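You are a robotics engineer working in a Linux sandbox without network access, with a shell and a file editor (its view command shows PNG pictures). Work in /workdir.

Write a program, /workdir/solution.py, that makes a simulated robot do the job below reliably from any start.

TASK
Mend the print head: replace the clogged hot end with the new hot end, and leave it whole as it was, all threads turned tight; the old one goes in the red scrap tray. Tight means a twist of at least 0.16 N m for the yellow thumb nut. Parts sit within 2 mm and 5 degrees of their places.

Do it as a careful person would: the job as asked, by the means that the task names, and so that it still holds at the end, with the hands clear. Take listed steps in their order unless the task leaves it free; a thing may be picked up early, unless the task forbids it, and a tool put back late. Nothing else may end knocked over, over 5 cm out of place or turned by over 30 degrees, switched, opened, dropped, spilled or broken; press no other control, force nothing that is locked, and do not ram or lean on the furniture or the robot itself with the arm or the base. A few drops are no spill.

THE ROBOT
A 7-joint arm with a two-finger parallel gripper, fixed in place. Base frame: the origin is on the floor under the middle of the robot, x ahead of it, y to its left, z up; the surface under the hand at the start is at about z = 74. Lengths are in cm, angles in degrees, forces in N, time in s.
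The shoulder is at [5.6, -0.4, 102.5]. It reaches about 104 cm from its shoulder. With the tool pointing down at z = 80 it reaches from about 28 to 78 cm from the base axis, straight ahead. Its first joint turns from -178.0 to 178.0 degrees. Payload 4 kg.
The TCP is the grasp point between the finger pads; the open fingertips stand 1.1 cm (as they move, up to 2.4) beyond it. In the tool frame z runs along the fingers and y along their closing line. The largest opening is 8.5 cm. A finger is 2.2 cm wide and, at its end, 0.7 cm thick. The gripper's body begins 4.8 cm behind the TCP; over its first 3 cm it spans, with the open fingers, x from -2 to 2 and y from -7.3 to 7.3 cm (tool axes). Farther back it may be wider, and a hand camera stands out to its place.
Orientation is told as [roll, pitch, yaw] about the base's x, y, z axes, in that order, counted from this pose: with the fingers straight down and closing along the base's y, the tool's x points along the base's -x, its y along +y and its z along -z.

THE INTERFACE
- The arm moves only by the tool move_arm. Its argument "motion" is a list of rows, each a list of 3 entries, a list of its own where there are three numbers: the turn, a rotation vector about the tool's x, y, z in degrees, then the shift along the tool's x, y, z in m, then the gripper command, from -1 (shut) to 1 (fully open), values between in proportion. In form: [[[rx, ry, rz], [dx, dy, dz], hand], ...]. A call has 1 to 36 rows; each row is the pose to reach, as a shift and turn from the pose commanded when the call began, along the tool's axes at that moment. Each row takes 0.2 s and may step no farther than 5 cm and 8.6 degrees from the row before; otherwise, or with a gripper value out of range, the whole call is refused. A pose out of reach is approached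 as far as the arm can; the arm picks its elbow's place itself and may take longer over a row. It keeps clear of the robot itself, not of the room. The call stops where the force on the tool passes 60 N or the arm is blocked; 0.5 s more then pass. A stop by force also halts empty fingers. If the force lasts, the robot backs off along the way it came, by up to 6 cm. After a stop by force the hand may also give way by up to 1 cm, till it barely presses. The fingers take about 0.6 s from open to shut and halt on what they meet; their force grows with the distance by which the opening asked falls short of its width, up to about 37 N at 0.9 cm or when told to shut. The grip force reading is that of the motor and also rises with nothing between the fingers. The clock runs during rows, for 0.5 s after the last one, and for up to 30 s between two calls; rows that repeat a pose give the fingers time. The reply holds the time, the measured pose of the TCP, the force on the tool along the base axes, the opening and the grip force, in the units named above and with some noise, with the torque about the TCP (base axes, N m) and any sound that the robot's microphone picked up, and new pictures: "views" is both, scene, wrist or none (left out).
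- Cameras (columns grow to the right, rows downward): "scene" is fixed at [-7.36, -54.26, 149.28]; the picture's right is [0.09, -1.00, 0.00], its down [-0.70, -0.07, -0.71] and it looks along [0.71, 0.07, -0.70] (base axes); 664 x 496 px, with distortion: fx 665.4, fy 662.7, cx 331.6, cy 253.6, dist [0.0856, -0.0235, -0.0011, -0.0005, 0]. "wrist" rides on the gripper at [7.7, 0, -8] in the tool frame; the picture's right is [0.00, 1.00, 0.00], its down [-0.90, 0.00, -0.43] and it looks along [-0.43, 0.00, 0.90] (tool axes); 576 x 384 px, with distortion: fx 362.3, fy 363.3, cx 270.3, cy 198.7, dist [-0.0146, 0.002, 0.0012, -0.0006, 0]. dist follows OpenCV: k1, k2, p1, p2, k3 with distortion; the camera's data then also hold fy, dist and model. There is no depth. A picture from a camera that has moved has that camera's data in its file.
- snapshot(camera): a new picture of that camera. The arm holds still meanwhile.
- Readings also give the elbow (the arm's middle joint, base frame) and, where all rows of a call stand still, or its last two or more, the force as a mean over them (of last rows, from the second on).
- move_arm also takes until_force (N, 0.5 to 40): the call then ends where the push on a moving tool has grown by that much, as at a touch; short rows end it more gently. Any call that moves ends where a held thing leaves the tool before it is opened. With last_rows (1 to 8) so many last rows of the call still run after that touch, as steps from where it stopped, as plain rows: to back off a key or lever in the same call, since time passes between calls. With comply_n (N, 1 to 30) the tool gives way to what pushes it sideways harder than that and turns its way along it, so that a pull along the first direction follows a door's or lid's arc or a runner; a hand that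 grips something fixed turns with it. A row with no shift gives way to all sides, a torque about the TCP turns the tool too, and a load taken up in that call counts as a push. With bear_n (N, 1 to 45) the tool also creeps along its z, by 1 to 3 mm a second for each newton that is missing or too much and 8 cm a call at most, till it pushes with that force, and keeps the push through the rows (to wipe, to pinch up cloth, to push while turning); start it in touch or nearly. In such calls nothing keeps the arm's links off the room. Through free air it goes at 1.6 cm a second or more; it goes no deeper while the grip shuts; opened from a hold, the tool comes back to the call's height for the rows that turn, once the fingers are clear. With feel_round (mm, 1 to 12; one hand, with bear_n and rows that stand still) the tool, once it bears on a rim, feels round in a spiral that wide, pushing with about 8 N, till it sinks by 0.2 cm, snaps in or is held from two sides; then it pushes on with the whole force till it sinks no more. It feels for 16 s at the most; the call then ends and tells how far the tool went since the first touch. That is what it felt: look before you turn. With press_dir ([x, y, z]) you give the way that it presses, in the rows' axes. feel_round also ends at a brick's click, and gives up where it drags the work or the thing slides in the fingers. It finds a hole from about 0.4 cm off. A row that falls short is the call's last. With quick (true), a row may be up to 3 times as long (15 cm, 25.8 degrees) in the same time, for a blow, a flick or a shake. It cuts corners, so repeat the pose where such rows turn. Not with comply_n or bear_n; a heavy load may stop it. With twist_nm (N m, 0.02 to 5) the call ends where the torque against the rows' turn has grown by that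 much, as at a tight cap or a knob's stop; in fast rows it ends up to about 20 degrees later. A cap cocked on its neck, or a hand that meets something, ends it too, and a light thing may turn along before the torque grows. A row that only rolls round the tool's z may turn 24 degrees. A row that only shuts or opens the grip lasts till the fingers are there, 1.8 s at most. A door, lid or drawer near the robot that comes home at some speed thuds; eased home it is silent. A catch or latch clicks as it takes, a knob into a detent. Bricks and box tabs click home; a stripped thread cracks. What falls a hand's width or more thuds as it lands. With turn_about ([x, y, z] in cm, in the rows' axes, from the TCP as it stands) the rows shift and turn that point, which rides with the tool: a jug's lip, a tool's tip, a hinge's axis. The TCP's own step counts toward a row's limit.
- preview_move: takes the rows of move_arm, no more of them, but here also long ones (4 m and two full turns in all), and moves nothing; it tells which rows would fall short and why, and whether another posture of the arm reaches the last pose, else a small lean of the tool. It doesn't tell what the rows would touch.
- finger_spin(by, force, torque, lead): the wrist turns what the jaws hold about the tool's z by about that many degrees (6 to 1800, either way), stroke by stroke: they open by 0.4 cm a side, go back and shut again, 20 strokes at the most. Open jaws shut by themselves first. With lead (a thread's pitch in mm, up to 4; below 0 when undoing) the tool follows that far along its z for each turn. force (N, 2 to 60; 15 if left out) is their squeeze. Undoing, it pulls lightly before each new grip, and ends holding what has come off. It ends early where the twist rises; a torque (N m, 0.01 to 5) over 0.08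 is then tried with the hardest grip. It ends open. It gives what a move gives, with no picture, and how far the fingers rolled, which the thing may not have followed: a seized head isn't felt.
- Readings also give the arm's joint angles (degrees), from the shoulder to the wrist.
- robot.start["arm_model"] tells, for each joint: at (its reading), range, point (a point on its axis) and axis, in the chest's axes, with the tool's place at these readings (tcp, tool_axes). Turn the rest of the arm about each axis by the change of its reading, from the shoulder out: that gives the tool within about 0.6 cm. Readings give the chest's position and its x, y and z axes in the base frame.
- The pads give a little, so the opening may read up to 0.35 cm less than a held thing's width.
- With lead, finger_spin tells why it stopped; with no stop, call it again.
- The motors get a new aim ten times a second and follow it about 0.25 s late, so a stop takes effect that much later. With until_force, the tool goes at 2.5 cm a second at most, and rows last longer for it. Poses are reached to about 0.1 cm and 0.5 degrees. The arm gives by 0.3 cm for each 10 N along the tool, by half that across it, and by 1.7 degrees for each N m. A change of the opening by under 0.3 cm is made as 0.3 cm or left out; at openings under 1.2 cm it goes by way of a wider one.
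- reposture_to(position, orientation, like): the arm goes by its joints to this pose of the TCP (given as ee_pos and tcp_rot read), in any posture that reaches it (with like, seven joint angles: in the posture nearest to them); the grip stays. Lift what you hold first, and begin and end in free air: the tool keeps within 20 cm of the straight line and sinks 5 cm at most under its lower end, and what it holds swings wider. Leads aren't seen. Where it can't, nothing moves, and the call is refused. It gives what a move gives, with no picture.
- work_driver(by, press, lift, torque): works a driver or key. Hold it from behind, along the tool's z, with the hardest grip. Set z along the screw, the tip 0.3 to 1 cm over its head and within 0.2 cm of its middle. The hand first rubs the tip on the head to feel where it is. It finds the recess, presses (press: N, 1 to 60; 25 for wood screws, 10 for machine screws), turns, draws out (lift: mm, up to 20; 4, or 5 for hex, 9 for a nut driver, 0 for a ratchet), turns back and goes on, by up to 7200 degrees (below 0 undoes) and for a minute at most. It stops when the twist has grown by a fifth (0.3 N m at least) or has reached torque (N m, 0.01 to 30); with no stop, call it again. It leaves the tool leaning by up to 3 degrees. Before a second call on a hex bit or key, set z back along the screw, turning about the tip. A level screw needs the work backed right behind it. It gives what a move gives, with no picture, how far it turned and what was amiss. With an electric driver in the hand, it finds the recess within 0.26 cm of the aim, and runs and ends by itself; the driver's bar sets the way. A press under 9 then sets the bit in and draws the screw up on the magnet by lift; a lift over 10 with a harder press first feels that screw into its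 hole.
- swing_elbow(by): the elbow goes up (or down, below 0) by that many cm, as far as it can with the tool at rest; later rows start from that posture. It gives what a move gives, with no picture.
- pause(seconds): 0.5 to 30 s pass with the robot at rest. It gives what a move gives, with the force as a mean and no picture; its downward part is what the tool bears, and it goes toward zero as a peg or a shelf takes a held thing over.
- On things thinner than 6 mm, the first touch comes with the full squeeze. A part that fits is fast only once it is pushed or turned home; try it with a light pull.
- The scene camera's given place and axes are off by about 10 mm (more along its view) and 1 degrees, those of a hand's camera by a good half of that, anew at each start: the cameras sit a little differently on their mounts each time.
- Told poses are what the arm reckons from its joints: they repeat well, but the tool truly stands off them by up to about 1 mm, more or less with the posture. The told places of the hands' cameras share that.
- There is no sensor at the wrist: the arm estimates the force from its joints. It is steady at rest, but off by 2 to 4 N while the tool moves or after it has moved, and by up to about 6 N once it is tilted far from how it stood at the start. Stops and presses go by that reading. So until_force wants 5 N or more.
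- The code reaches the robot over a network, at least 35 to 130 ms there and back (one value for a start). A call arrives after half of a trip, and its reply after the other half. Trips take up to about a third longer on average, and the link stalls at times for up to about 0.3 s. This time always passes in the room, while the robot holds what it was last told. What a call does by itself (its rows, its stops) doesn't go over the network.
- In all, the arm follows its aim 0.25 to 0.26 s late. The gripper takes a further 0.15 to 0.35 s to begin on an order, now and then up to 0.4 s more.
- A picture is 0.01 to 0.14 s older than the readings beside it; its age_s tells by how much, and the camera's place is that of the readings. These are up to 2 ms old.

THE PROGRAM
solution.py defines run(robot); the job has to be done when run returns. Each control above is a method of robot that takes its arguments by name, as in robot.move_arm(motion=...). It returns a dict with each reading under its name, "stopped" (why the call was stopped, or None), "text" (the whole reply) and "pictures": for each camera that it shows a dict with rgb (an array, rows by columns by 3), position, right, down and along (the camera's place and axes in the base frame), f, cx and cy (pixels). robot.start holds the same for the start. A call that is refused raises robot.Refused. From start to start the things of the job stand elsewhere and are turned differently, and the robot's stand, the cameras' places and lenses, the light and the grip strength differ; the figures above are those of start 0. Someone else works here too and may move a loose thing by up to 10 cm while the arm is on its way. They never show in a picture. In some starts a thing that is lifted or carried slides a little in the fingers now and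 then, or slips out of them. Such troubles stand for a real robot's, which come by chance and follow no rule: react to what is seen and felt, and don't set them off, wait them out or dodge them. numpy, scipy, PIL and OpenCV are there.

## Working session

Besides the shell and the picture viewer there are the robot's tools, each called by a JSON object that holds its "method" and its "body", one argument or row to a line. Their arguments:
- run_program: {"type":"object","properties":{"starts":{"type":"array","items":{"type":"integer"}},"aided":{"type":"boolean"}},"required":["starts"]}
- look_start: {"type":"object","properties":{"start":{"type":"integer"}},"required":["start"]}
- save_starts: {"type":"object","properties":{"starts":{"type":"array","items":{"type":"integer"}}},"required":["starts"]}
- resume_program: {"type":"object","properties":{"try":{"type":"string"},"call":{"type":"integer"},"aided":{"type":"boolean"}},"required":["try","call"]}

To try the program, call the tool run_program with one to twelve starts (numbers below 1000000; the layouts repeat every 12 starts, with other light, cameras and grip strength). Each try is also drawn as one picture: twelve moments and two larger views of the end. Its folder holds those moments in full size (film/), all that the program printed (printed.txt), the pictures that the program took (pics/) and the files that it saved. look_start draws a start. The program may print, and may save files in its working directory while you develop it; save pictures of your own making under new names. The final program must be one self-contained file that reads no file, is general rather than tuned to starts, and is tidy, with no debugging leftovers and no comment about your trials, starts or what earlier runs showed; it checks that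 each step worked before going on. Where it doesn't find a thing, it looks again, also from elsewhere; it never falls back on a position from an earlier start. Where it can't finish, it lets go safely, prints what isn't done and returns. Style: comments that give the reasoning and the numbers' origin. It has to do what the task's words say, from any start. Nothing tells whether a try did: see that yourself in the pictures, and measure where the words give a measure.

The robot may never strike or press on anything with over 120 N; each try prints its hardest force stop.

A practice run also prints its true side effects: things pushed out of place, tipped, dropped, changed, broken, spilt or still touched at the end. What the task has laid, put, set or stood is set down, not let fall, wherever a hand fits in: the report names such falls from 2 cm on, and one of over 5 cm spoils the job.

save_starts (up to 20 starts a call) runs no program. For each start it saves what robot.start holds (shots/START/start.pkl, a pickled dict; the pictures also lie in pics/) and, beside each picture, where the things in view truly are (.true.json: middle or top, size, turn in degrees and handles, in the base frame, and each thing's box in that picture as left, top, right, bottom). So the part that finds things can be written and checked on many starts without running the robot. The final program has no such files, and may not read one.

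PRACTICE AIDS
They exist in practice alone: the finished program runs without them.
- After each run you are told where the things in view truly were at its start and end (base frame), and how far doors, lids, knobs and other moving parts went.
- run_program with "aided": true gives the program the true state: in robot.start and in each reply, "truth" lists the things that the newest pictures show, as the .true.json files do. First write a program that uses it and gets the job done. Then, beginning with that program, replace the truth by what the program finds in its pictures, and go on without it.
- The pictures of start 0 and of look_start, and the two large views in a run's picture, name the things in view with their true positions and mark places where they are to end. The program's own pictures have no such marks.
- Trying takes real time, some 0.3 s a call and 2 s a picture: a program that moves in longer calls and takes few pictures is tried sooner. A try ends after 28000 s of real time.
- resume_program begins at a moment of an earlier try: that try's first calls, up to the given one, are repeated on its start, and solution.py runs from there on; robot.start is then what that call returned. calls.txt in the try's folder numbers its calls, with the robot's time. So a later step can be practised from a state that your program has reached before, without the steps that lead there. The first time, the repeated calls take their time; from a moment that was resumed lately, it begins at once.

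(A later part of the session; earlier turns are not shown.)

View /tmp/a.png

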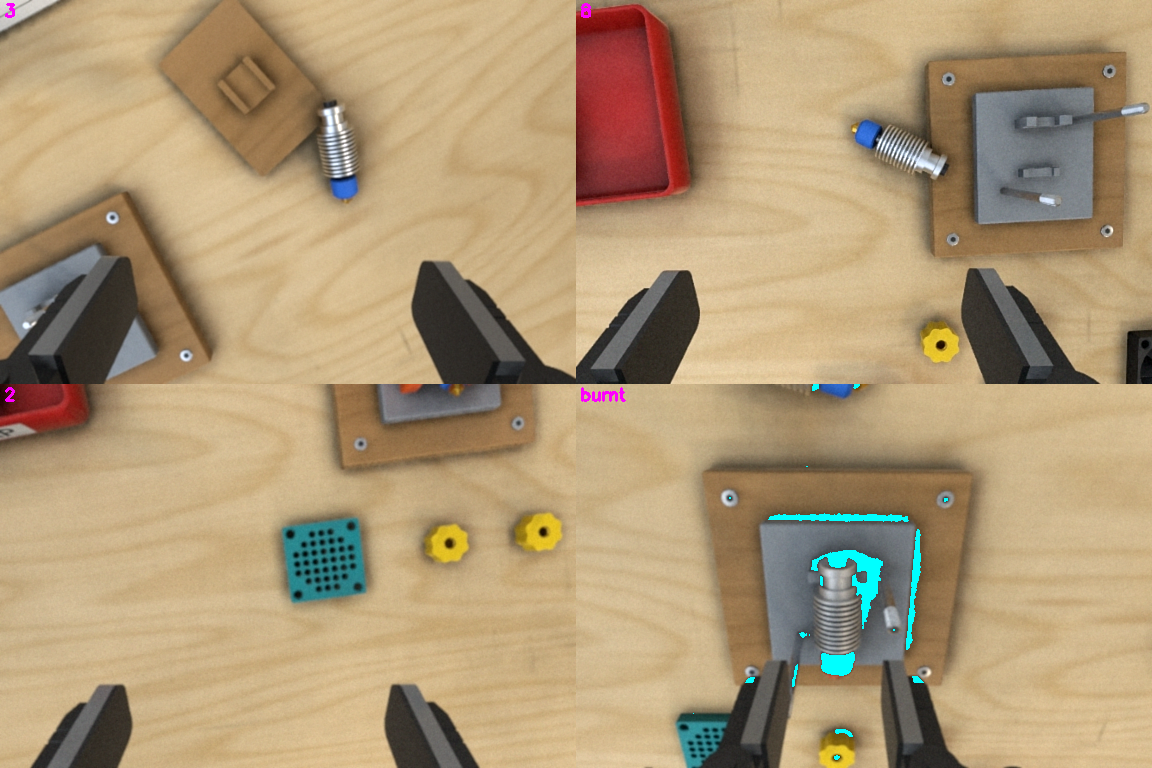

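```bash
cd /workdir && wc -l dev/p*.py && cat dev/build.sh && cat dev/hooks.py
```

```text
   69 dev/p1_geom.py
  252 dev/p2_vision.py
  210 dev/p3_models.py
  221 dev/p4_arm.py
  237 dev/p5_find.py
  480 dev/p6_job.py
 1469 total
#!/bin/bash
# build.sh                      clean build
# build.sh t_x.py [run tag]     dev build, optionally with a checkpoint embedded
cd /workdir
if [ -z "$1" ]; then cat dev/p[0-9]_*.py | grep -v '^\s*note(' > solution.py
else
  cat dev/p[0-9]_*.py dev/hooks.py > solution.py
  if [ -n "$2" ]; then python3 -c "
import pickle,base64,sys
c=pickle.load(open('runs/$2/check.pkl','rb'))['$3']; print('resume call',c['n'],file=sys.stderr)
print('STATE =',repr(base64.b64encode(pickle.dumps(c)).decode()))" >> solution.py; fi
  cat dev/$1 >> solution.py
fi
python3 -c "import ast;ast.parse(open('/workdir/solution.py').read())" && python3 -m pyflakes solution.py 2>/dev/null | head


# ---- dev hooks ----
import pickle, time, base64, copy, sys, traceback
LOG = []; CHECK = {}; SPY = []
np.set_printoptions(suppress=True, linewidth=250, precision=3)
def note(*a):
    if a[0] is None: return
    with open('notes.txt', 'a') as f: print(f'[{SPY[0].n if SPY else 0}]', *[np.round(x, 3) if isinstance(x, (float, np.floating, np.ndarray)) else x for x in a], file=f)
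class Spy:
    def __init__(s, robot, n=0): s._r = robot; s.start = robot.start; s.Refused = robot.Refused; s.n = n; LOG.append(('start', {}, robot.start)); SPY.append(s)
    def __getattr__(s, name):
        f = getattr(s._r, name)
        def call(**kw):
            r = f(**kw); s.n += 1
            fr = sys._getframe(1); st = []
            while fr and fr.f_code.co_name != 'run': st.append(fr.f_code.co_name); fr = fr.f_back
            LOG.append((f'{s.n} ' + '/'.join(st[::-1]) + ':' + name, kw, r))
            t = r.get('text') or ''
            if r.get('stopped') and 'until_force' not in kw: note('STOP', st[::-1][-3:], r['stopped'][:150])
            for l in t.split('\n'):
                if l.startswith(('sound', 'heard')): note('SOUND', l)
            return r
        return call
def dump(job, name='log.pkl'):
    pickle.dump(dict(log=LOG, mount=job.arm.mount, head=job.head), open(name, 'wb'))
def parts_of(job): return job.nuts + job.layers + [job.old, job.new]
def checkpoint(job, tag):
    a = job.arm
    CHECK[tag] = dict(n=SPY[0].n, head=job.head, cards=job.cards, held=job.held, poses=[p.pose for p in parts_of(job)], spots=[p.spot for p in parts_of(job)],
                      arm={k: v for k, v in a.__dict__.items() if k not in ('robot', 'reply')})
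    CHECK[tag] = copy.deepcopy(CHECK[tag])
    pickle.dump(CHECK, open('check.pkl', 'wb')); note('CHECKPOINT', tag, 't', a.reply['t'])
def restore(robot):
    c = pickle.loads(base64.b64decode(STATE))
    robot = Spy(robot, c['n'])
    init = Arm.__init__; Arm.__init__ = lambda s, r: None
    job = Repair(robot); Arm.__init__ = init
    job.arm.__dict__.update(c['arm']); job.arm.robot = robot; job.arm.read(robot.start)
    job.head, job.cards, job.held = c['head'], c['cards'], c['held']
    for p, q in zip(parts_of(job), c['poses']): p.pose = q
    for p, q in zip(parts_of(job), c.get('spots', [])): p.spot = q
    return job
def truth(job, name):
    job.arm.look()
    return [(t['centre'], t['yaw'], t['tilt']) for t in job.arm.reply.get('truth') or [] if name in t['name'] and 'centre' in t]
```

```bash
cd /workdir && cat dev/p1*.py dev/p2*.py
```

```text
import itertools
from collections import namedtuple

import cv2
import numpy as np
from scipy.ndimage import gaussian_filter1d
from scipy.optimize import least_squares
from scipy.spatial.transform import Rotation

# --------------------------------------------------------------------------------------
# Frames. A pose is a 4 x 4 matrix; lengths are in cm and angles in degrees throughout.
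# --------------------------------------------------------------------------------------


def frame(x=0.0, y=0.0, z=0.0, yaw=0.0):
    """An upright pose."""
    c, s = np.cos(np.radians(yaw)), np.sin(np.radians(yaw))
    return np.array([[c, -s, 0, x], [s, c, 0, y], [0, 0, 1, z], [0, 0, 0, 1.0]])


def screw_motion(six):
    """The pose for a shift (three numbers) and a rotation vector (three more)."""
    pose = np.eye(4)
    pose[:3, :3] = cv2.Rodrigues(np.radians(np.array(six[3:], float)))[0]
    pose[:3, 3] = six[:3]
    return pose


def pitched(angle):
    """A turn about y, which tips z toward x."""
    return screw_motion([0, 0, 0, 0, angle, 0])


def six_of(pose):
    """A pose's shift and rotation vector."""
    return np.r_[pose[:3, 3], Rotation.from_matrix(pose[:3, :3]).as_rotvec(degrees=True)]


def carry(pose, points):
    """Points given in the pose's own frame, told in its parent's."""
    return np.asarray(points, float) @ pose[:3, :3].T + pose[:3, 3]


def wrap(angle, period=360.0):
    return (angle + period / 2) % period - period / 2


def yaw_of(pose):
    return np.degrees(np.arctan2(pose[1, 0], pose[0, 0]))


def lean_of(pose):
    """The angle between the pose's z and the vertical."""
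    return np.degrees(np.arccos(np.clip(pose[2, 2], -1, 1)))


def upright(pose):
    return frame(*pose[:3, 3], yaw_of(pose))


def box(x0, x1, y0, y1, z0, z1):
    return np.array([[x, y, z] for x in (x0, x1) for y in (y0, y1) for z in (z0, z1)], float)


inv = np.linalg.inv
# The tool's axes with the fingers straight down. In an upright "hand" frame, pose @ DOWN
# is the tool: the fingers close along y and the camera stands out toward -x.
DOWN = np.diag([-1.0, 1.0, -1.0, 1.0])


# --------------------------------------------------------------------------------------
# Seeing. Each part is a set of edges; a pose is found by drawing those edges onto the
# colour steps in one or more pictures.
# --------------------------------------------------------------------------------------

# RGB weights under which the inside of an edge reads higher than its outside.
BRIGHT = np.array([0.33, 0.34, 0.33])
DARK = -BRIGHT
TEAL = np.array([-1.0, 0.6, 0.4])
ORANGE = np.array([0.9, -0.6, -0.3])
YELLOW = np.array([0.35, 0.55, -0.9])
BLUE = np.array([-0.7, 0.0, 0.7])
STEEL = np.array([-0.3, 0.0, 0.9])
GREY = np.array([-1.0, 0.0, 1.3])
WOOD = np.array([0.80, 0.70, 0.53])  # the bench top's colour, to which pictures are balanced

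Patch = namedtuple("Patch", "middle area outline")


def told_camera(picture):
    pose = np.eye(4)
    axes = np.array([picture["right"], picture["down"], picture["along"]], float).T
    pose[:3, :3] = Rotation.from_matrix(axes).as_matrix()
    pose[:3, 3] = picture["position"]
    return pose


class View:
    """One picture, colour balanced, with its camera."""

    def __init__(self, picture, pose=None):
        self.pose = told_camera(picture) if pose is None else pose
        self.lens = np.array([[picture["f"], 0, picture["cx"]],
                              [0, picture.get("fy", picture["f"]), picture["cy"]], [0, 0, 1.0]])
        self.dist = np.array(picture.get("dist", np.zeros(5)), float)
        self.rgb = self.balanced(np.asarray(picture["rgb"], np.float32) / 255)
        self.hidden = np.zeros(self.rgb.shape[:2], np.uint8)

    @staticmethod
    def balanced(rgb):
        """Scales the channels so that the bench top has the same colour in any light."""
        pixels = rgb[::4, ::4].reshape(-1, 3)
        r, g, b = pixels.T + 1e-3
        woody = (b / r > 0.52) & (b / r < 0.85) & (g / r > 0.75) & (g / r < 1.1) & (g > 0.3)
        if woody.mean() < 0.03:
            return rgb
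        return rgb * (WOOD / np.median(pixels[woody], axis=0)).astype(np.float32)

    def pixels(self, points, pose=None):
        """Where points of the base frame show, seen from pose (the camera's own by default)."""
        pose = self.pose if pose is None else pose
        local = (np.asarray(points, float) - pose[:3, 3]) @ pose[:3, :3]
        depth = np.maximum(local[..., 2], 0.5)
        x, y = local[..., 0] / depth, local[..., 1] / depth
        k1, k2, p1, p2, k3 = self.dist
        r2 = np.minimum(x * x + y * y, 1.5)  # the lens formula folds back far outside the picture
        gain = 1 + r2 * (k1 + r2 * (k2 + r2 * k3))
        u = x * gain + 2 * p1 * x * y + p2 * (r2 + 2 * x * x)
        v = y * gain + p1 * (r2 + 2 * y * y) + 2 * p2 * x * y
        return np.stack([u, v], -1) * np.diag(self.lens)[:2] + self.lens[:2, 2]

    def on_level(self, uv, z):
        """Where the rays through these pixels meet the level z."""
        flat = cv2.undistortPoints(np.array(uv, float).reshape(-1, 1, 2), self.lens, self.dist)
        rays = np.c_[flat.reshape(-1, 2), np.ones(len(flat))] @ self.pose[:3, :3].T
        drop = np.minimum(rays[:, 2:], -0.05)
        return self.pose[:3, 3] + rays * (z - self.pose[2, 3]) / drop

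    def sample(self, uv, image=None):
        image = self.rgb if image is None else image
        grid = np.asarray(uv, np.float32).reshape(-1, 2)
        padded = np.zeros((-(-len(grid) // 1024) * 1024, 2), np.float32)  # remap wants a 2-D grid
        padded[:len(grid)] = grid
        out = cv2.remap(image, padded.reshape(-1, 1024, 2), None, cv2.INTER_LINEAR,
                        borderMode=cv2.BORDER_REPLICATE)
        return out.reshape(len(padded), -1)[:len(grid)].reshape(uv.shape[:-1] + image.shape[2:])

    def mask_of(self, solids):
        """The pixels covered by convex solids, each given by its corners in the base frame."""
        mask = np.zeros_like(self.hidden)
        for corners in solids:
            uv = np.clip(self.pixels(corners), -5000, 5000).astype(np.int32)
            cv2.fillConvexPoly(mask, cv2.convexHull(uv), 255)
        return mask

    def paint(self, name):
        """The pixels of one colour. Ratios of channels are used, which shade leaves alone."""
        r, g, b = cv2.split(cv2.GaussianBlur(self.rgb, (0, 0), 0.8) + 0.01)
        tests = {
            "teal": lambda: (r < 0.66 * g) & (b > 0.7 * g) & (b < 1.3 * g) & (g > 0.13),
            "yellow": lambda: (b < 0.47 * g) & (g > 0.76 * r) & (g < 1.1 * r) & (r > 0.3),
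            "orange": lambda: (g < 0.56 * r) & (b < 0.78 * g) & (r > 0.3),
            "red": lambda: (g < 0.45 * r) & (b > 0.8 * g) & (b < 0.55 * r) & (r > 0.2),
            "blue": lambda: (b > 1.7 * r) & (b > 1.35 * g) & (b > 0.22),
            "black": lambda: (r < 0.27) & (g < 0.27) & (b < 0.3) & (r < 1.4 * b) & (g < 1.4 * r),
            "burnt": lambda: (g < 0.3) & (b < 0.3) & (r < 0.55) & (r > 0.9 * g) & (g > 0.42 * r),
            "steel": lambda: (b > 0.83 * r) & (b < 1.25 * r) & (g > 0.27),
            "white": lambda: (b > 0.85 * r) & (b < 1.2 * r) & (g > 0.45),
            "bench": lambda: (b > 0.56 * r) & (b < 0.8 * r) & (g > 0.8 * r) & (g < 0.97 * r) & (g > 0.3),
        }
        return tests[name]() & (self.hidden == 0)

    def patches(self, name, z, least):
        """Patches of a colour with their middles and areas (cm2) on the level z, largest first."""
        mask = cv2.morphologyEx(self.paint(name).astype(np.uint8), cv2.MORPH_CLOSE, np.ones((3, 3)))
        found = []
        for outline in cv2.findContours(mask, cv2.RETR_EXTERNAL, cv2.CHAIN_APPROX_NONE)[0]:
            if len(outline) >= 8:
                m = cv2.moments(self.on_level(outline, z)[:, :2].astype(np.float32))
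                if m["m00"] > least:
                    middle = np.array([m["m10"] / m["m00"], m["m01"] / m["m00"], z])
                    found.append(Patch(middle, m["m00"], outline))
        return sorted(found, key=lambda patch: -patch.area)

    def shows(self, uv, hidden=None, margin=3):
        rows, columns = self.hidden.shape
        inside = ((uv > margin) & (uv < np.array([columns, rows]) - 1 - margin)).all(-1)
        return inside & (self.sample(uv, self.hidden if hidden is None else hidden) == 0)


def edges(points, along, outward, colour, weight=1.0):
    """Edge samples as rows: place, direction, way out, RGB weights, and say in the fit."""
    n = len(points)
    columns = [np.broadcast_to(np.asarray(c, float), (n, 3)) for c in (points, along, outward, colour)]
    return np.hstack(columns + [np.full((n, 1), weight)])


def circle(x, y, z, radius, count, colour, weight=1.0):
    angle = (np.arange(count) + 0.5) * 2 * np.pi / count
    out = np.c_[np.cos(angle), np.sin(angle), np.zeros(count)]
    return edges([x, y, z] + radius * out, np.cross([0, 0, 1], out), out, colour, weight)


def line(start, end, count, colour, weight=1.0):
    """A level edge with the inside on its left."""
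    way = np.subtract(end, start) / np.linalg.norm(np.subtract(end, start))
    return edges(np.linspace(start, end, count), way, np.cross(way, [0, 0, 1]), colour, weight)


def rectangle(half_x, half_y, z, count, colour, weight=1.0, corner=0.3):
    a, b = half_x - corner, half_y - corner
    return np.vstack([line((-a, -half_y, z), (a, -half_y, z), count, colour, weight),
                      line((half_x, -b, z), (half_x, b, z), count, colour, weight),
                      line((a, half_y, z), (-a, half_y, z), count, colour, weight),
                      line((-half_x, b, z), (-half_x, -b, z), count, colour, weight)])


def facing(rim, eye):
    """The sine of the angle by which the wall under each edge sample faces the camera."""
    sight = eye - rim[:, :3]
    return (sight * rim[:, 6:9]).sum(1) / np.linalg.norm(sight, axis=1)


def silhouette(rim, z_bottom, eye):
    """A prism's outline: the top rim over hidden walls and the foot of walls that show."""
    rim = rim.copy()
    rim[facing(rim, eye) > 0, 2] = z_bottom
    return rim


def edges_in_picture(view, rim, pose):
    """Pixels and outward unit normals of edge samples."""
    uv = view.pixels(carry(pose, rim[:, :3]))
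    along = view.pixels(carry(pose, rim[:, :3] + 0.01 * rim[:, 3:6])) - uv
    out = view.pixels(carry(pose, rim[:, :3] + 0.01 * rim[:, 6:9])) - uv
    normal = along[:, ::-1] * [1, -1] / (np.linalg.norm(along, axis=1, keepdims=True) + 1e-9)
    return uv, normal * np.where((normal * out).sum(1) < 0, -1, 1)[:, None]


def match_edges(view, model, pose, reach, hidden):
    """Seeks each edge sample's colour step within reach pixels across the edge.

    Returns the samples that were found, their pixels and normals, and how many were sought.
    """
    rim = model(carry(inv(pose), view.pose[:3, 3]))
    uv, normal = edges_in_picture(view, rim, pose)
    seen = view.shows(uv, hidden)
    rim, uv, normal = rim[seen], uv[seen], normal[seen]
    if not len(rim):
        return rim, uv, normal, 0
    steps = np.arange(-reach - 2, reach + 2.01, 0.5)
    across = uv[:, None] + normal[:, None] * steps[:, None]
    along = (normal[:, ::-1] * [1, -1])[:, None]
    colours = sum(view.sample(across + k * along) for k in (-0.8, 0, 0.8)) / 3
    fall = -2 * gaussian_filter1d((colours * rim[:, None, 9:12]).sum(2), 1.4, axis=1, order=1)
    peak = (fall[:, 4:-4] >= fall[:, 3:-5]) & (fall[:, 4:-4] > fall[:, 5:-3])
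    nearness = np.exp(-0.5 * (steps[4:-4] / reach) ** 2)
    best = np.argmax(fall[:, 4:-4] * peak * nearness, axis=1)
    rows = np.arange(len(rim))
    before, top, after = (fall[rows, best + k] for k in (3, 4, 5))
    found = peak[rows, best] & (top > 0.012)  # per pixel; the grain stays below this
    shift = steps[best + 4] + 0.25 * (before - after) / np.minimum(before - 2 * top + after, -1e-9)
    return rim[found], (uv + normal * shift[:, None])[found], normal[found], len(rim)


def misses(view, match, pose, camera=None):
    """How many pixels the matched samples lie off their colour steps."""
    rim, uv, normal, _ = match
    return ((view.pixels(carry(pose, rim[:, :3]), camera) - uv) * normal).sum(1)


def softened(miss, scale):
    """Residuals whose squares sum to Cauchy's loss, so that a wrong match pulls little."""
    return np.sign(miss) * scale * np.sqrt(np.log1p((miss / scale) ** 2))


def fit_pose(views, model, guess, doubt, solids=(), reaches=(6, 4, 2.5, 2)):
    """Refines a part's pose; returns it with the share of its edges that fit within 1 px.

    doubt holds the guess's standard deviations along and about the part's own axes;
    a zero keeps that freedom fixed. solids are things that stand in front of the part.
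    """
    doubt = np.asarray(doubt, float)
    masks = [view.hidden | view.mask_of(solids) for view in views]
    change = np.zeros(6)
    for reach in reaches:
        pose = guess @ screw_motion(change * doubt)
        matches = [match_edges(v, model, pose, reach, m) for v, m in zip(views, masks)]

        def residuals(trial):
            moved = guess @ screw_motion(trial * doubt)
            pulls = [softened(misses(v, m, moved), reach / 4) * m[0][:, 12] for v, m in zip(views, matches)]
            return np.concatenate(pulls + [1.5 * trial])  # neighbouring samples err alike

        change = least_squares(residuals, change, method="lm", max_nfev=100).x
    pose = guess @ screw_motion(change * doubt)
    fitting = sum((abs(misses(v, m, pose)) < 1.0).sum() for v, m in zip(views, matches))
    return pose, fitting / max(sum(m[3] for m in matches), 30)


def search_pose(view, model, guesses, span, step, solids=()):
    """The best of the guessed poses, each shifted over a level grid, and its score.

    The score is the mean colour step across the edges, capped so that no few edges rule.
    """
    hidden = view.hidden | view.mask_of(solids)
    grid = np.arange(-span, span + step / 2, step)
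    shifts = np.array([[x, y, 0] for x in grid for y in grid])
    best, best_score = guesses[0], -1.0
    for guess in guesses:
        rim = model(carry(inv(guess), view.pose[:3, 3]))
        rim = rim[np.linspace(0, len(rim) - 1, min(len(rim), 170)).astype(int)]
        normal = edges_in_picture(view, rim, guess)[1]
        uv = view.pixels(carry(guess, rim[:, :3]) + shifts[:, None])
        fall = ((view.sample(uv - 1.8 * normal) - view.sample(uv + 1.8 * normal)) * rim[:, 9:12]).sum(2)
        seen = view.shows(uv, hidden)
        score = (np.clip(fall, -0.15, 0.15) * seen).sum(1) / np.maximum(seen.sum(1), 0.6 * len(rim)) / 0.15
        if score.max() > best_score:
            best, best_score = frame(*shifts[score.argmax()]) @ guess, score.max()
    return best, best_score
```

```bash
cd /workdir && cat dev/p3*.py dev/p4*.py
```

```text
# --------------------------------------------------------------------------------------
# The parts. Sizes were measured in calibrated close-up pictures. The head's frame lies on
# the bench under its middle, with x away from the nozzle; a flat part's or a nut's lies
# in the middle of its foot, the hot end's in the middle of its fins.
# --------------------------------------------------------------------------------------

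STUDS = ((-2.0, 2.0), (2.0, -2.0))
STUD_TOP = 7.55
GRILLE_TOP = 6.9
PLATE_HALF = 6.2
# What stays on the bench: the plate, the carriage, the hot end's saddles and the studs.
FIXTURE = ([box(-PLATE_HALF, PLATE_HALF, -PLATE_HALF, PLATE_HALF, 0, 1.3), box(-4, 4, -3.6, 3.6, 0, 2.0),
            box(-1.9, 2.4, -1.2, 1.2, 0, 4.0)]
           + [box(x - 0.4, x + 0.4, y - 0.4, y + 0.4, 0, STUD_TOP) for x, y in STUDS])
PITCH = 0.07  # M4
NUT_HEIGHT = 1.5
FIN_RADIUS = 1.1
TRAY_SIZE, TRAY_RIM, TRAY_FLOOR = (11.0, 14.0), 2.8, 0.4
CARD_SLOPE = 2.0  # an A3 sheet whose top stands 26.6 cm high
CORNERS = [(a, b) for a in (-1, 1) for b in (-1, 1)]
BEARINGS = np.array([(np.cos(a), np.sin(a)) for a in np.radians(np.arange(0, 360, 15))])


def placed(model, pose):
    """A model as it shows when it stands at pose within another's frame."""
    def moved(eye):
        rim = model(carry(inv(pose), eye)).copy()
        rim[:, :3] = carry(pose, rim[:, :3])
        rim[:, 3:6], rim[:, 6:9] = rim[:, 3:6] @ pose[:3, :3].T, rim[:, 6:9] @ pose[:3, :3].T
        return rim
    return moved


def unblocked(rim, eye, corners):
    """The edge samples whose line of sight misses the upright box with these corners."""
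    sight = eye - rim[:, :3] + 1e-9
    ends = (np.array([corners.min(0), corners.max(0)])[:, None] - rim[:, :3]) / sight
    return rim[np.maximum(ends.min(0).max(1), 0) > ends.max(0).min(1)]


SCREWS = np.vstack([circle(5 * a, 5 * b, 1.31, 0.38, 16, STEEL) for a, b in CORNERS]
                   + [circle(5 * a, 5 * b, 1.33, 0.155, 8, DARK) for a, b in CORNERS])
CARRIAGE = rectangle(4.0, 3.6, 1.91, 14, GREY)
GRILLE_HOLES = np.vstack([circle(0.6 * i, 0.6 * j, 0.8, 0.22, 8, DARK)
                          for i in range(-3, 4) for j in range(-3, 4) if i * i + j * j <= 10])
FAN_FACE = np.vstack([circle(0, 0, 0.98, 0.86, 40, BRIGHT), circle(0, 0, 1.0, 2.31, 40, 3 * DARK, 0.7)])
SHROUD_FACE = np.vstack([circle(2 * a, 2 * b, 3.055, 0.285, 10, DARK, 0.6) for a, b in CORNERS]
                        + [line((-1.617, -0.42, 3.1), (-1.617, 0.42, 3.1), 8, -ORANGE),
                           line((-1.734, 0.512, 3.1), (-2.277, 0.09, 3.1), 7, -ORANGE),
                           line((-2.277, -0.09, 3.1), (-1.734, -0.512, 3.1), 7, -ORANGE)])


def base_edges(eye):
    """The plate's screws and the grey carriage."""
    return np.vstack([SCREWS, silhouette(CARRIAGE, 1.38, eye)])


def grille_edges(eye):
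    return np.vstack([GRILLE_HOLES, silhouette(rectangle(2.5, 2.5, 0.8, 16, TEAL, 0.5), 0, eye)])


def fan_edges(eye):
    return np.vstack([FAN_FACE, silhouette(rectangle(2.5, 2.5, 1.0, 14, DARK), 0, eye)])


def shroud_edges(eye):
    """Its top face; the feet of the two side walls add a cue for its lean."""
    rim = rectangle(2.5, 2.5, 3.1, 14, ORANGE, corner=0.35)
    bore = circle(0, 0, 3.1, 1.4, 36, -ORANGE)
    near = facing(bore, eye) > 0  # the far half shows the bore's own orange wall
    feet = silhouette(rim, 0, eye)
    feet = feet[(feet[:, 2] == 0) & (abs(feet[:, 1]) > 1.65)]
    return np.vstack([SHROUD_FACE, rim[facing(rim, eye) < 0], bore[near], feet])


def nut_edges(eye):
    """The outline of the eight-lobed knob, which stands on a narrower boss, and its bore."""
    angle = np.arange(64) * 2 * np.pi / 64
    out = np.c_[np.cos(angle), np.sin(angle), np.zeros(64)]
    radius, slope = 1.171 - 0.069 * np.cos(8 * angle), 0.552 * np.sin(8 * angle)
    along = np.cross([0, 0, 1], out) * radius[:, None] + out * slope[:, None]
    rim = edges(out * radius[:, None] + [0, 0, 1.47], along, out, YELLOW)
    clear = abs(facing(rim, eye)) > 0.04  # where the outline changes rims, lobes hide each other
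    return np.vstack([silhouette(rim, 0.43, eye)[clear], circle(0, 0, 1.42, 0.32, 10, -YELLOW, 0.4)])


def whole_head_edges(eye):
    """The head as it stands at first, with the lobes of its nuts left out."""
    rim = np.vstack([unblocked(base_edges(eye), eye, box(-2.6, 2.6, -2.6, 2.6, 2, 7)),
                     placed(grille_edges, frame(z=6.1))(eye)])
    for x, y in STUDS:
        rim = unblocked(rim, eye, box(x - 1.15, x + 1.15, y - 1.15, y + 1.15, 7.2, 8.4))
    return rim


# The hot end as cylinders along x (from, to, radius): sock, fins, flange and collet.
HOT_END = ((-2.74, -1.78, 0.8), (-1.3, 1.3, FIN_RADIUS), (2.3, 2.7, 0.8), (2.7, 3.0, 0.385))


def ring(x, radius, angle, outward, colour, weight=1.0):
    """Edge samples round the x axis; outward gives the way out as (radial, axial)."""
    out = np.c_[np.zeros(len(angle)), np.cos(angle), np.sin(angle)]
    return edges([x, 0, 0] + radius * out, np.cross([1, 0, 0], out),
                 outward[0] * out + [outward[1], 0, 0], colour, weight)


def cylinder_outline(x0, x1, radius, eye, colour, chamfer=0.0):
    toward = np.arctan2(eye[2], eye[1])
    graze = np.arccos(min(radius / np.hypot(*eye[1:]), 1))
    rim = []
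    for angle in (toward - graze, toward + graze):
        out = np.array([0, np.cos(angle), np.sin(angle)])
        x = np.linspace(x0 + 0.07, x1 - 0.07, int((x1 - x0) / 0.15) + 3)
        rim.append(edges(np.outer(x, [1, 0, 0]) + radius * out, [1, 0, 0], out, colour))
    half = np.linspace(-0.85, 0.85, 13)
    for x, r, end in ((x0 - chamfer, radius - chamfer, -1), (x1, radius, 1)):
        # A face that shows is outlined by its far half, a hidden one by its near half.
        arc = np.pi + half * (np.pi - graze) if end * (eye[0] - x) > 0 else half * graze
        rim.append(ring(x, r, toward + arc, (1, end), colour))
    return np.vstack(rim)


def hot_end_edges(eye, sock=BLUE):
    """The sock and the black collet. The steel mirrors the bench and has no outline to trust."""
    rim = np.vstack([cylinder_outline(*HOT_END[0], eye, sock, 0.3), cylinder_outline(*HOT_END[3], eye, DARK)])
    points, sight = rim[:, :3] + 0.04 * rim[:, 6:9], eye - rim[:, :3]
    a, b = (sight[:, 1:] ** 2).sum(1), (points[:, 1:] * sight[:, 1:]).sum(1)
    clear = np.ones(len(rim), bool)
    for x0, x1, radius in HOT_END:  # drop the samples whose line of sight runs through a cylinder
        root = np.sqrt(np.maximum(b * b - a * ((points[:, 1:] ** 2).sum(1) - radius ** 2), 0))
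        ends = (np.array([[x0], [x1]]) - points[:, 0]) / (sight[:, 0] + 1e-9)
        enter, leave = np.maximum((-b - root) / a, ends.min(0)), np.minimum((-b + root) / a, ends.max(0))
        clear &= (enter >= leave) | (leave <= 0)
    return rim[clear]


def old_hot_end_edges(eye):
    return hot_end_edges(eye, DARK)


def prism(outline, *levels):
    return np.array([(x, y, z) for x, y in outline for z in levels])


class Part:
    """A loose part: how it looks, how it is held, and where it belongs and is."""

    model = None  # gives its edges as they show to an eye in its own frame
    hull = None  # the corners of a convex body round it
    patch = None  # the middle of what has its colour
    areas = None  # the least and most of that (cm2) that a picture from above may show
    period = 360  # the turn after which it looks the same
    width = None  # between the fingers
    tips = None  # the fingertips' height in its frame as it is put in

    def __init__(self, name, colour, seat):
        self.name, self.colour = name, colour
        self.seat = seat  # its pose in the head's frame
        self.hold = frame(z=self.tips + tip_drop(self.width), yaw=180)  # the hand's in its own
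        self.middle = np.array([0, 0, (self.hull[:, 2].min() + self.hull[:, 2].max()) / 2])
        self.mounted = True
        self.pose = None  # where it was last seen or put
        self.spot = None  # a free place for it on the bench

    def bottom(self, pose):
        return carry(pose, self.hull)[:, 2].min()

    def squared(self, held):
        """Its pose in the hand's frame, without turns that make no difference."""
        return held


class Layer(Part):
    """One of the 5 x 5 cm parts that are stacked on the studs."""

    areas, width = (3.0, 75.0), 5.0

    def __init__(self, name, colour, model, foot, height, tips, period):
        self.model, self.tips, self.period = model, tips, period
        outline = [(a * x, b * y) for a, b in CORNERS for x, y in ((2.5, 2.33), (2.33, 2.5))]
        self.hull, self.patch = prism(outline, 0, height), np.array([0, 0, height / 2])
        super().__init__(name, colour, frame(z=foot))


class Nut(Part):
    model, period, tips = staticmethod(nut_edges), 45, 0.25
    patch, areas = np.array([0, 0, 0.9]), (1.5, 14.0)
    hull = np.vstack([prism(1.18 * BEARINGS, 0.43, 1.47), prism(0.7 * BEARINGS, 0)])
    width = 2.29  # over two lobes a side

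    def __init__(self, x, y):
        super().__init__("thumb nut", "yellow", frame(x, y, GRILLE_TOP))

    def squared(self, held):
        """Any lobe is as good as another."""
        return min((held @ frame(yaw=turn) for turn in range(0, 360, 45)), key=lambda pose: pose[1, 1])


class HotEnd(Part):
    hull, patch, areas = box(-3.6, 3.0, -1.1, 1.1, -1.1, 1.1), np.array([-2.4, 0, 0]), (0.6, 6.0)
    width, tips = 2 * FIN_RADIUS, -0.65

    def __init__(self, name, colour, model):
        self.model = model
        super().__init__(name, colour, frame(z=3.5))

    def squared(self, held):
        """It is round, so its roll is counted from the fingers."""
        return held @ screw_motion([0, 0, 0, -np.degrees(np.arctan2(held[2, 1], held[2, 2])), 0, 0])

# --------------------------------------------------------------------------------------
# The arm. Poses are those of the hand frame: at the TCP, z up along the fingers.
# --------------------------------------------------------------------------------------

FULL_OPENING = 8.5
WRIST_LENGTH = 31.0  # from the TCP up to the wrist's pitch joint (robot.start["arm_model"])
ARM_SPAN = 71.6  # shoulder to that joint, with the elbow still bent by about 25 degrees


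class Trouble(Exception):
    """A step didn't work, and trying again hasn't helped."""


class Slipped(Exception):
    """The part is no longer between the fingers."""


def tip_drop(opening):
    """How far the fingertips stand below the TCP.

    They swing on 5.7 cm links, between the 1.1 cm (open) and 2.4 cm that the robot's data give.
    """
    return 2.4 - 5.7 + np.sqrt(5.7 ** 2 - (opening / 2 - 0.62) ** 2)


def finger_boxes(opening):
    """Pads, finger backs and links as boxes in the hand frame."""
    half, tip = opening / 2, -tip_drop(opening)
    one_side = [box(-1.15, 1.15, half, half + 0.8, tip, tip + 3.8),
                box(-1.2, 1.2, half + 0.3, half + 1.7, tip + 1.6, tip + 3.8),
                box(-1.5, 1.5, half, half + 2.6, tip + 3.4, tip + 5.6),
                box(-2.0, 2.0, 0.0, half + 4.0, tip + 5.2, 8.0)]
    return one_side + [corners * [1, -1, 1] for corners in one_side]


def hand_points(opening):
    """Points all over the underside of the hand, with 0.15 cm to spare sideways.

    The three boxes over the fingers are the camera, its counterpart and the wrist.
    """
    points = []
    for corners in finger_boxes(opening) + [box(-10.3, -2, -2.2, 2.2, 6.5, 12), box(2, 7.5, -2.2, 2.2, 8.5, 14),
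                                            box(-9, 5, -5, 5, 13, 20)]:
        low, high = corners.min(0), corners.max(0)
        points += [(x, y, low[2]) for x in np.linspace(low[0] - 0.15, high[0] + 0.15, 7)
                   for y in np.linspace(low[1] - 0.15, high[1] + 0.15, 5)]
    return np.array(points)


class Arm:
    def __init__(self, robot):
        self.robot = robot
        self.read(robot.start)
        self.aim = self.pose.copy()  # the commanded pose, from which the rows of a call count
        self.opening = min(self.width, FULL_OPENING)  # the commanded opening
        self.mount = inv(self.pose) @ told_camera(robot.start["pictures"]["wrist"])
        joint = robot.start["arm_model"]["point"]
        self.shoulder = np.add(robot.start["chest position"], [joint[0][0], joint[0][1], joint[1][2]])

    def read(self, reply):
        self.pose = np.eye(4)
        self.pose[:3, :3] = Rotation.from_euler("xyz", reply["tcp_rot"], degrees=True).as_matrix()
        self.pose[:3, 3] = reply["ee_pos"]
        self.width = reply["gripper_width"]
        self.force = np.array(reply["wrist_force"], float)
        self.reply = reply
        return reply

    def bearing(self, point):
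        """The direction of a point from the arm's first joint."""
        return np.degrees(np.arctan2(point[1] - self.shoulder[1], point[0] - self.shoulder[0]))

    def roll_of(self, pose):
        """About what the last joint reads there: 0 with the camera on the far side."""
        return wrap(yaw_of(pose) - self.bearing(pose[:3, 3]) - 180)

    def reaches(self, pose):
        return np.linalg.norm(carry(pose, [0, 0, WRIST_LENGTH]) - self.shoulder) <= ARM_SPAN

    def leaned(self, pose, angle, pivot=(0, 0, 0)):
        """The pose with its top tipped toward the robot, about a point of the hand frame."""
        about = frame(*carry(pose, pivot), self.bearing(pose[:3, 3]))
        return about @ screw_motion([0, 0, 0, 0, -angle, 0]) @ inv(about) @ pose

    def within_reach(self, pose, pivot=(0, 0, 0)):
        """The pose, leaned no more than the arm's length asks."""
        for angle in range(0, 46):
            if self.reaches(self.leaned(pose, angle, pivot)):
                break
        return self.leaned(pose, angle, pivot)

    def send(self, steps, **options):
        """Runs rows given as shifts and turns in the hand frame; tells whether they all ran."""
        grip = float(np.clip(2 * self.opening / FULL_OPENING - 1, -1, 1))
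        flip = np.diag(DOWN)[:3]
        rows = [[(flip * step[3:]).tolist(), (flip * step[:3] / 100).tolist(), grip] for step in steps]
        reply = self.read(self.robot.move_arm(motion=rows, **options))
        self.aim = self.pose.copy() if reply["stopped"] else self.aim @ screw_motion(steps[-1])
        return not reply["stopped"]

    def move(self, goal, stride=4.0, **options):
        """Goes straight to goal, stride cm a row at most; tells whether it got to the last row.

        The turn takes the way round that keeps the last joint off its limits at 180 degrees.
        """
        start = self.aim
        turn = (self.roll_of(goal) - self.roll_of(start)
                + wrap(self.bearing(goal[:3, 3]) - self.bearing(start[:3, 3])))
        tip = six_of(inv(frame(yaw=turn) @ start) @ goal)[3:]
        shift = goal[:3, 3] - start[:3, 3]
        count = int(max(np.linalg.norm(shift) / stride, (abs(turn) + np.linalg.norm(tip)) / 8.3)) + 1
        path = []
        for share in np.arange(1, count + 1) / count:
            pose = frame(yaw=turn * share) @ start @ screw_motion(np.r_[0, 0, 0, tip * share])
            pose[:3, 3] = start[:3, 3] + shift * share
            path.append(pose)
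        chunk = 20 if abs(turn) > 150 else 36  # a call's rows stay under half a turn
        for first in range(0, count, chunk):
            if not self.send([six_of(inv(self.aim) @ p) for p in path[first:first + chunk]], **options):
                return False
        return True

    def glide(self, goal, stride=4.0):
        """Goes to goal through free air and checks the arrival; False where it was stopped."""
        for _ in range(3):
            if not self.move(goal, stride):
                return False
            miss = six_of(inv(self.aim) @ self.pose)
            near = np.linalg.norm(miss[:3]) < 0.17 and np.linalg.norm(miss[3:]) < 0.8
            # Friction scatters each arrival by about 0.03 cm, so the reckoning of the commanded
            # pose is drawn only a little toward the reading, unless the two plainly differ.
            self.aim = self.aim @ screw_motion(miss * (0.3 if near else 1.0))
            if near:
                return True
        return np.linalg.norm(miss[:3]) < 0.5

    def rise(self, z, stride=3.0):
        """Goes straight up to the height z, leaning in where the reach ends."""
        if self.aim[2, 3] >= z - 0.05:
            return True
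        return self.move(self.within_reach(frame(z=z - self.aim[2, 3]) @ self.aim), stride)

    def travel(self, goal, z, stride=4.0):
        """Up to the height z at least, across, and down to goal."""
        z = max(z, goal[2, 3])
        over = self.within_reach(frame(z=z - goal[2, 3]) @ goal)
        if not self.rise(z, min(stride, 3.0)):
            return False
        if z - goal[2, 3] > 0.05 and not self.move(over, stride):
            return False
        return self.glide(goal, stride)

    def unwind(self, goal):
        """Goes to goal by the joints, into the plain elbow-up posture."""
        like = [self.bearing(goal[:3, 3]), 45, 0, 60, 0, 75, self.roll_of(goal)]
        angles = Rotation.from_matrix(goal[:3, :3]).as_euler("xyz", degrees=True)
        try:
            self.read(self.robot.reposture_to(position=goal[:3, 3].tolist(), orientation=angles.tolist(),
                                              like=[float(a) for a in like]))
        except self.robot.Refused:
            return self.glide(goal)
        self.aim = self.pose.copy()
        return True

    def settle(self, goal, within=0.04):
        """Goes to goal as nearly as the readings can tell.

        The joints stick on steps under 0.07 cm, so each new try comes down from 0.4 cm above.
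        """
        arrived = self.glide(goal, 2.0)
        for _ in range(4):
            if not arrived or np.linalg.norm((self.pose - goal)[:2, 3]) < within:
                break
            self.move(frame(z=0.4) @ goal)
            arrived = self.glide(goal)
        return arrived

    def roll(self, angle, lift=0.0):
        """Turns about the hand's own axis (counter-clockwise from above), rising by lift."""
        count = int(abs(angle) / 23) + 1  # such rows may turn 24 degrees
        return self.send([np.array([0, 0, lift, 0, 0, angle]) * (k + 1) / count for k in range(count)])

    def roll_about(self, axis, angle, lift):
        """The same about the z of a pose in the hand's frame, in two calls of under half a turn."""
        shares = np.linspace(0, 0.5, int(abs(angle) / 16.6) + 2)[1:]
        steps = [six_of(axis @ frame(z=lift * share, yaw=angle * share) @ inv(axis)) for share in shares]
        return self.send(steps) and self.send(steps)

    def spin_tight(self, torque):
        """Turns a nut on by up to two turns; tells whether the twist rose to torque."""
        reply = self.read(self.robot.finger_spin(by=720, torque=torque, lead=10 * PITCH))
        self.aim, self.opening = self.pose.copy(), self.width
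        note('spin', torque, reply["stopped"], reply["fingers rolled"], reply["strokes"])
        return "rose to the torque" in (reply["stopped"] or "")

    def holds(self):
        """Empty fingers go to the opening asked."""
        return self.width > self.opening + 0.2

    def grip(self, opening):
        if opening != self.opening:
            self.opening = opening
            self.send([np.zeros(6)])
        return self.width

    def look(self):
        """A picture of the hand's camera, at rest and with the fingers masked out.

        The camera's pose is taken from the tool's readings, so that what is seen and what
        is commanded share one frame.
        """
        self.send([np.zeros(6)], views="wrist")
        view = View(self.reply["pictures"]["wrist"], self.pose @ self.mount)
        view.hand = self.pose
        view.hidden = view.mask_of([carry(self.pose, b) for b in finger_boxes(self.width)])
        return view

    def look_from_afar(self):
        return View(self.robot.snapshot(camera="scene")["pictures"]["scene"])
```

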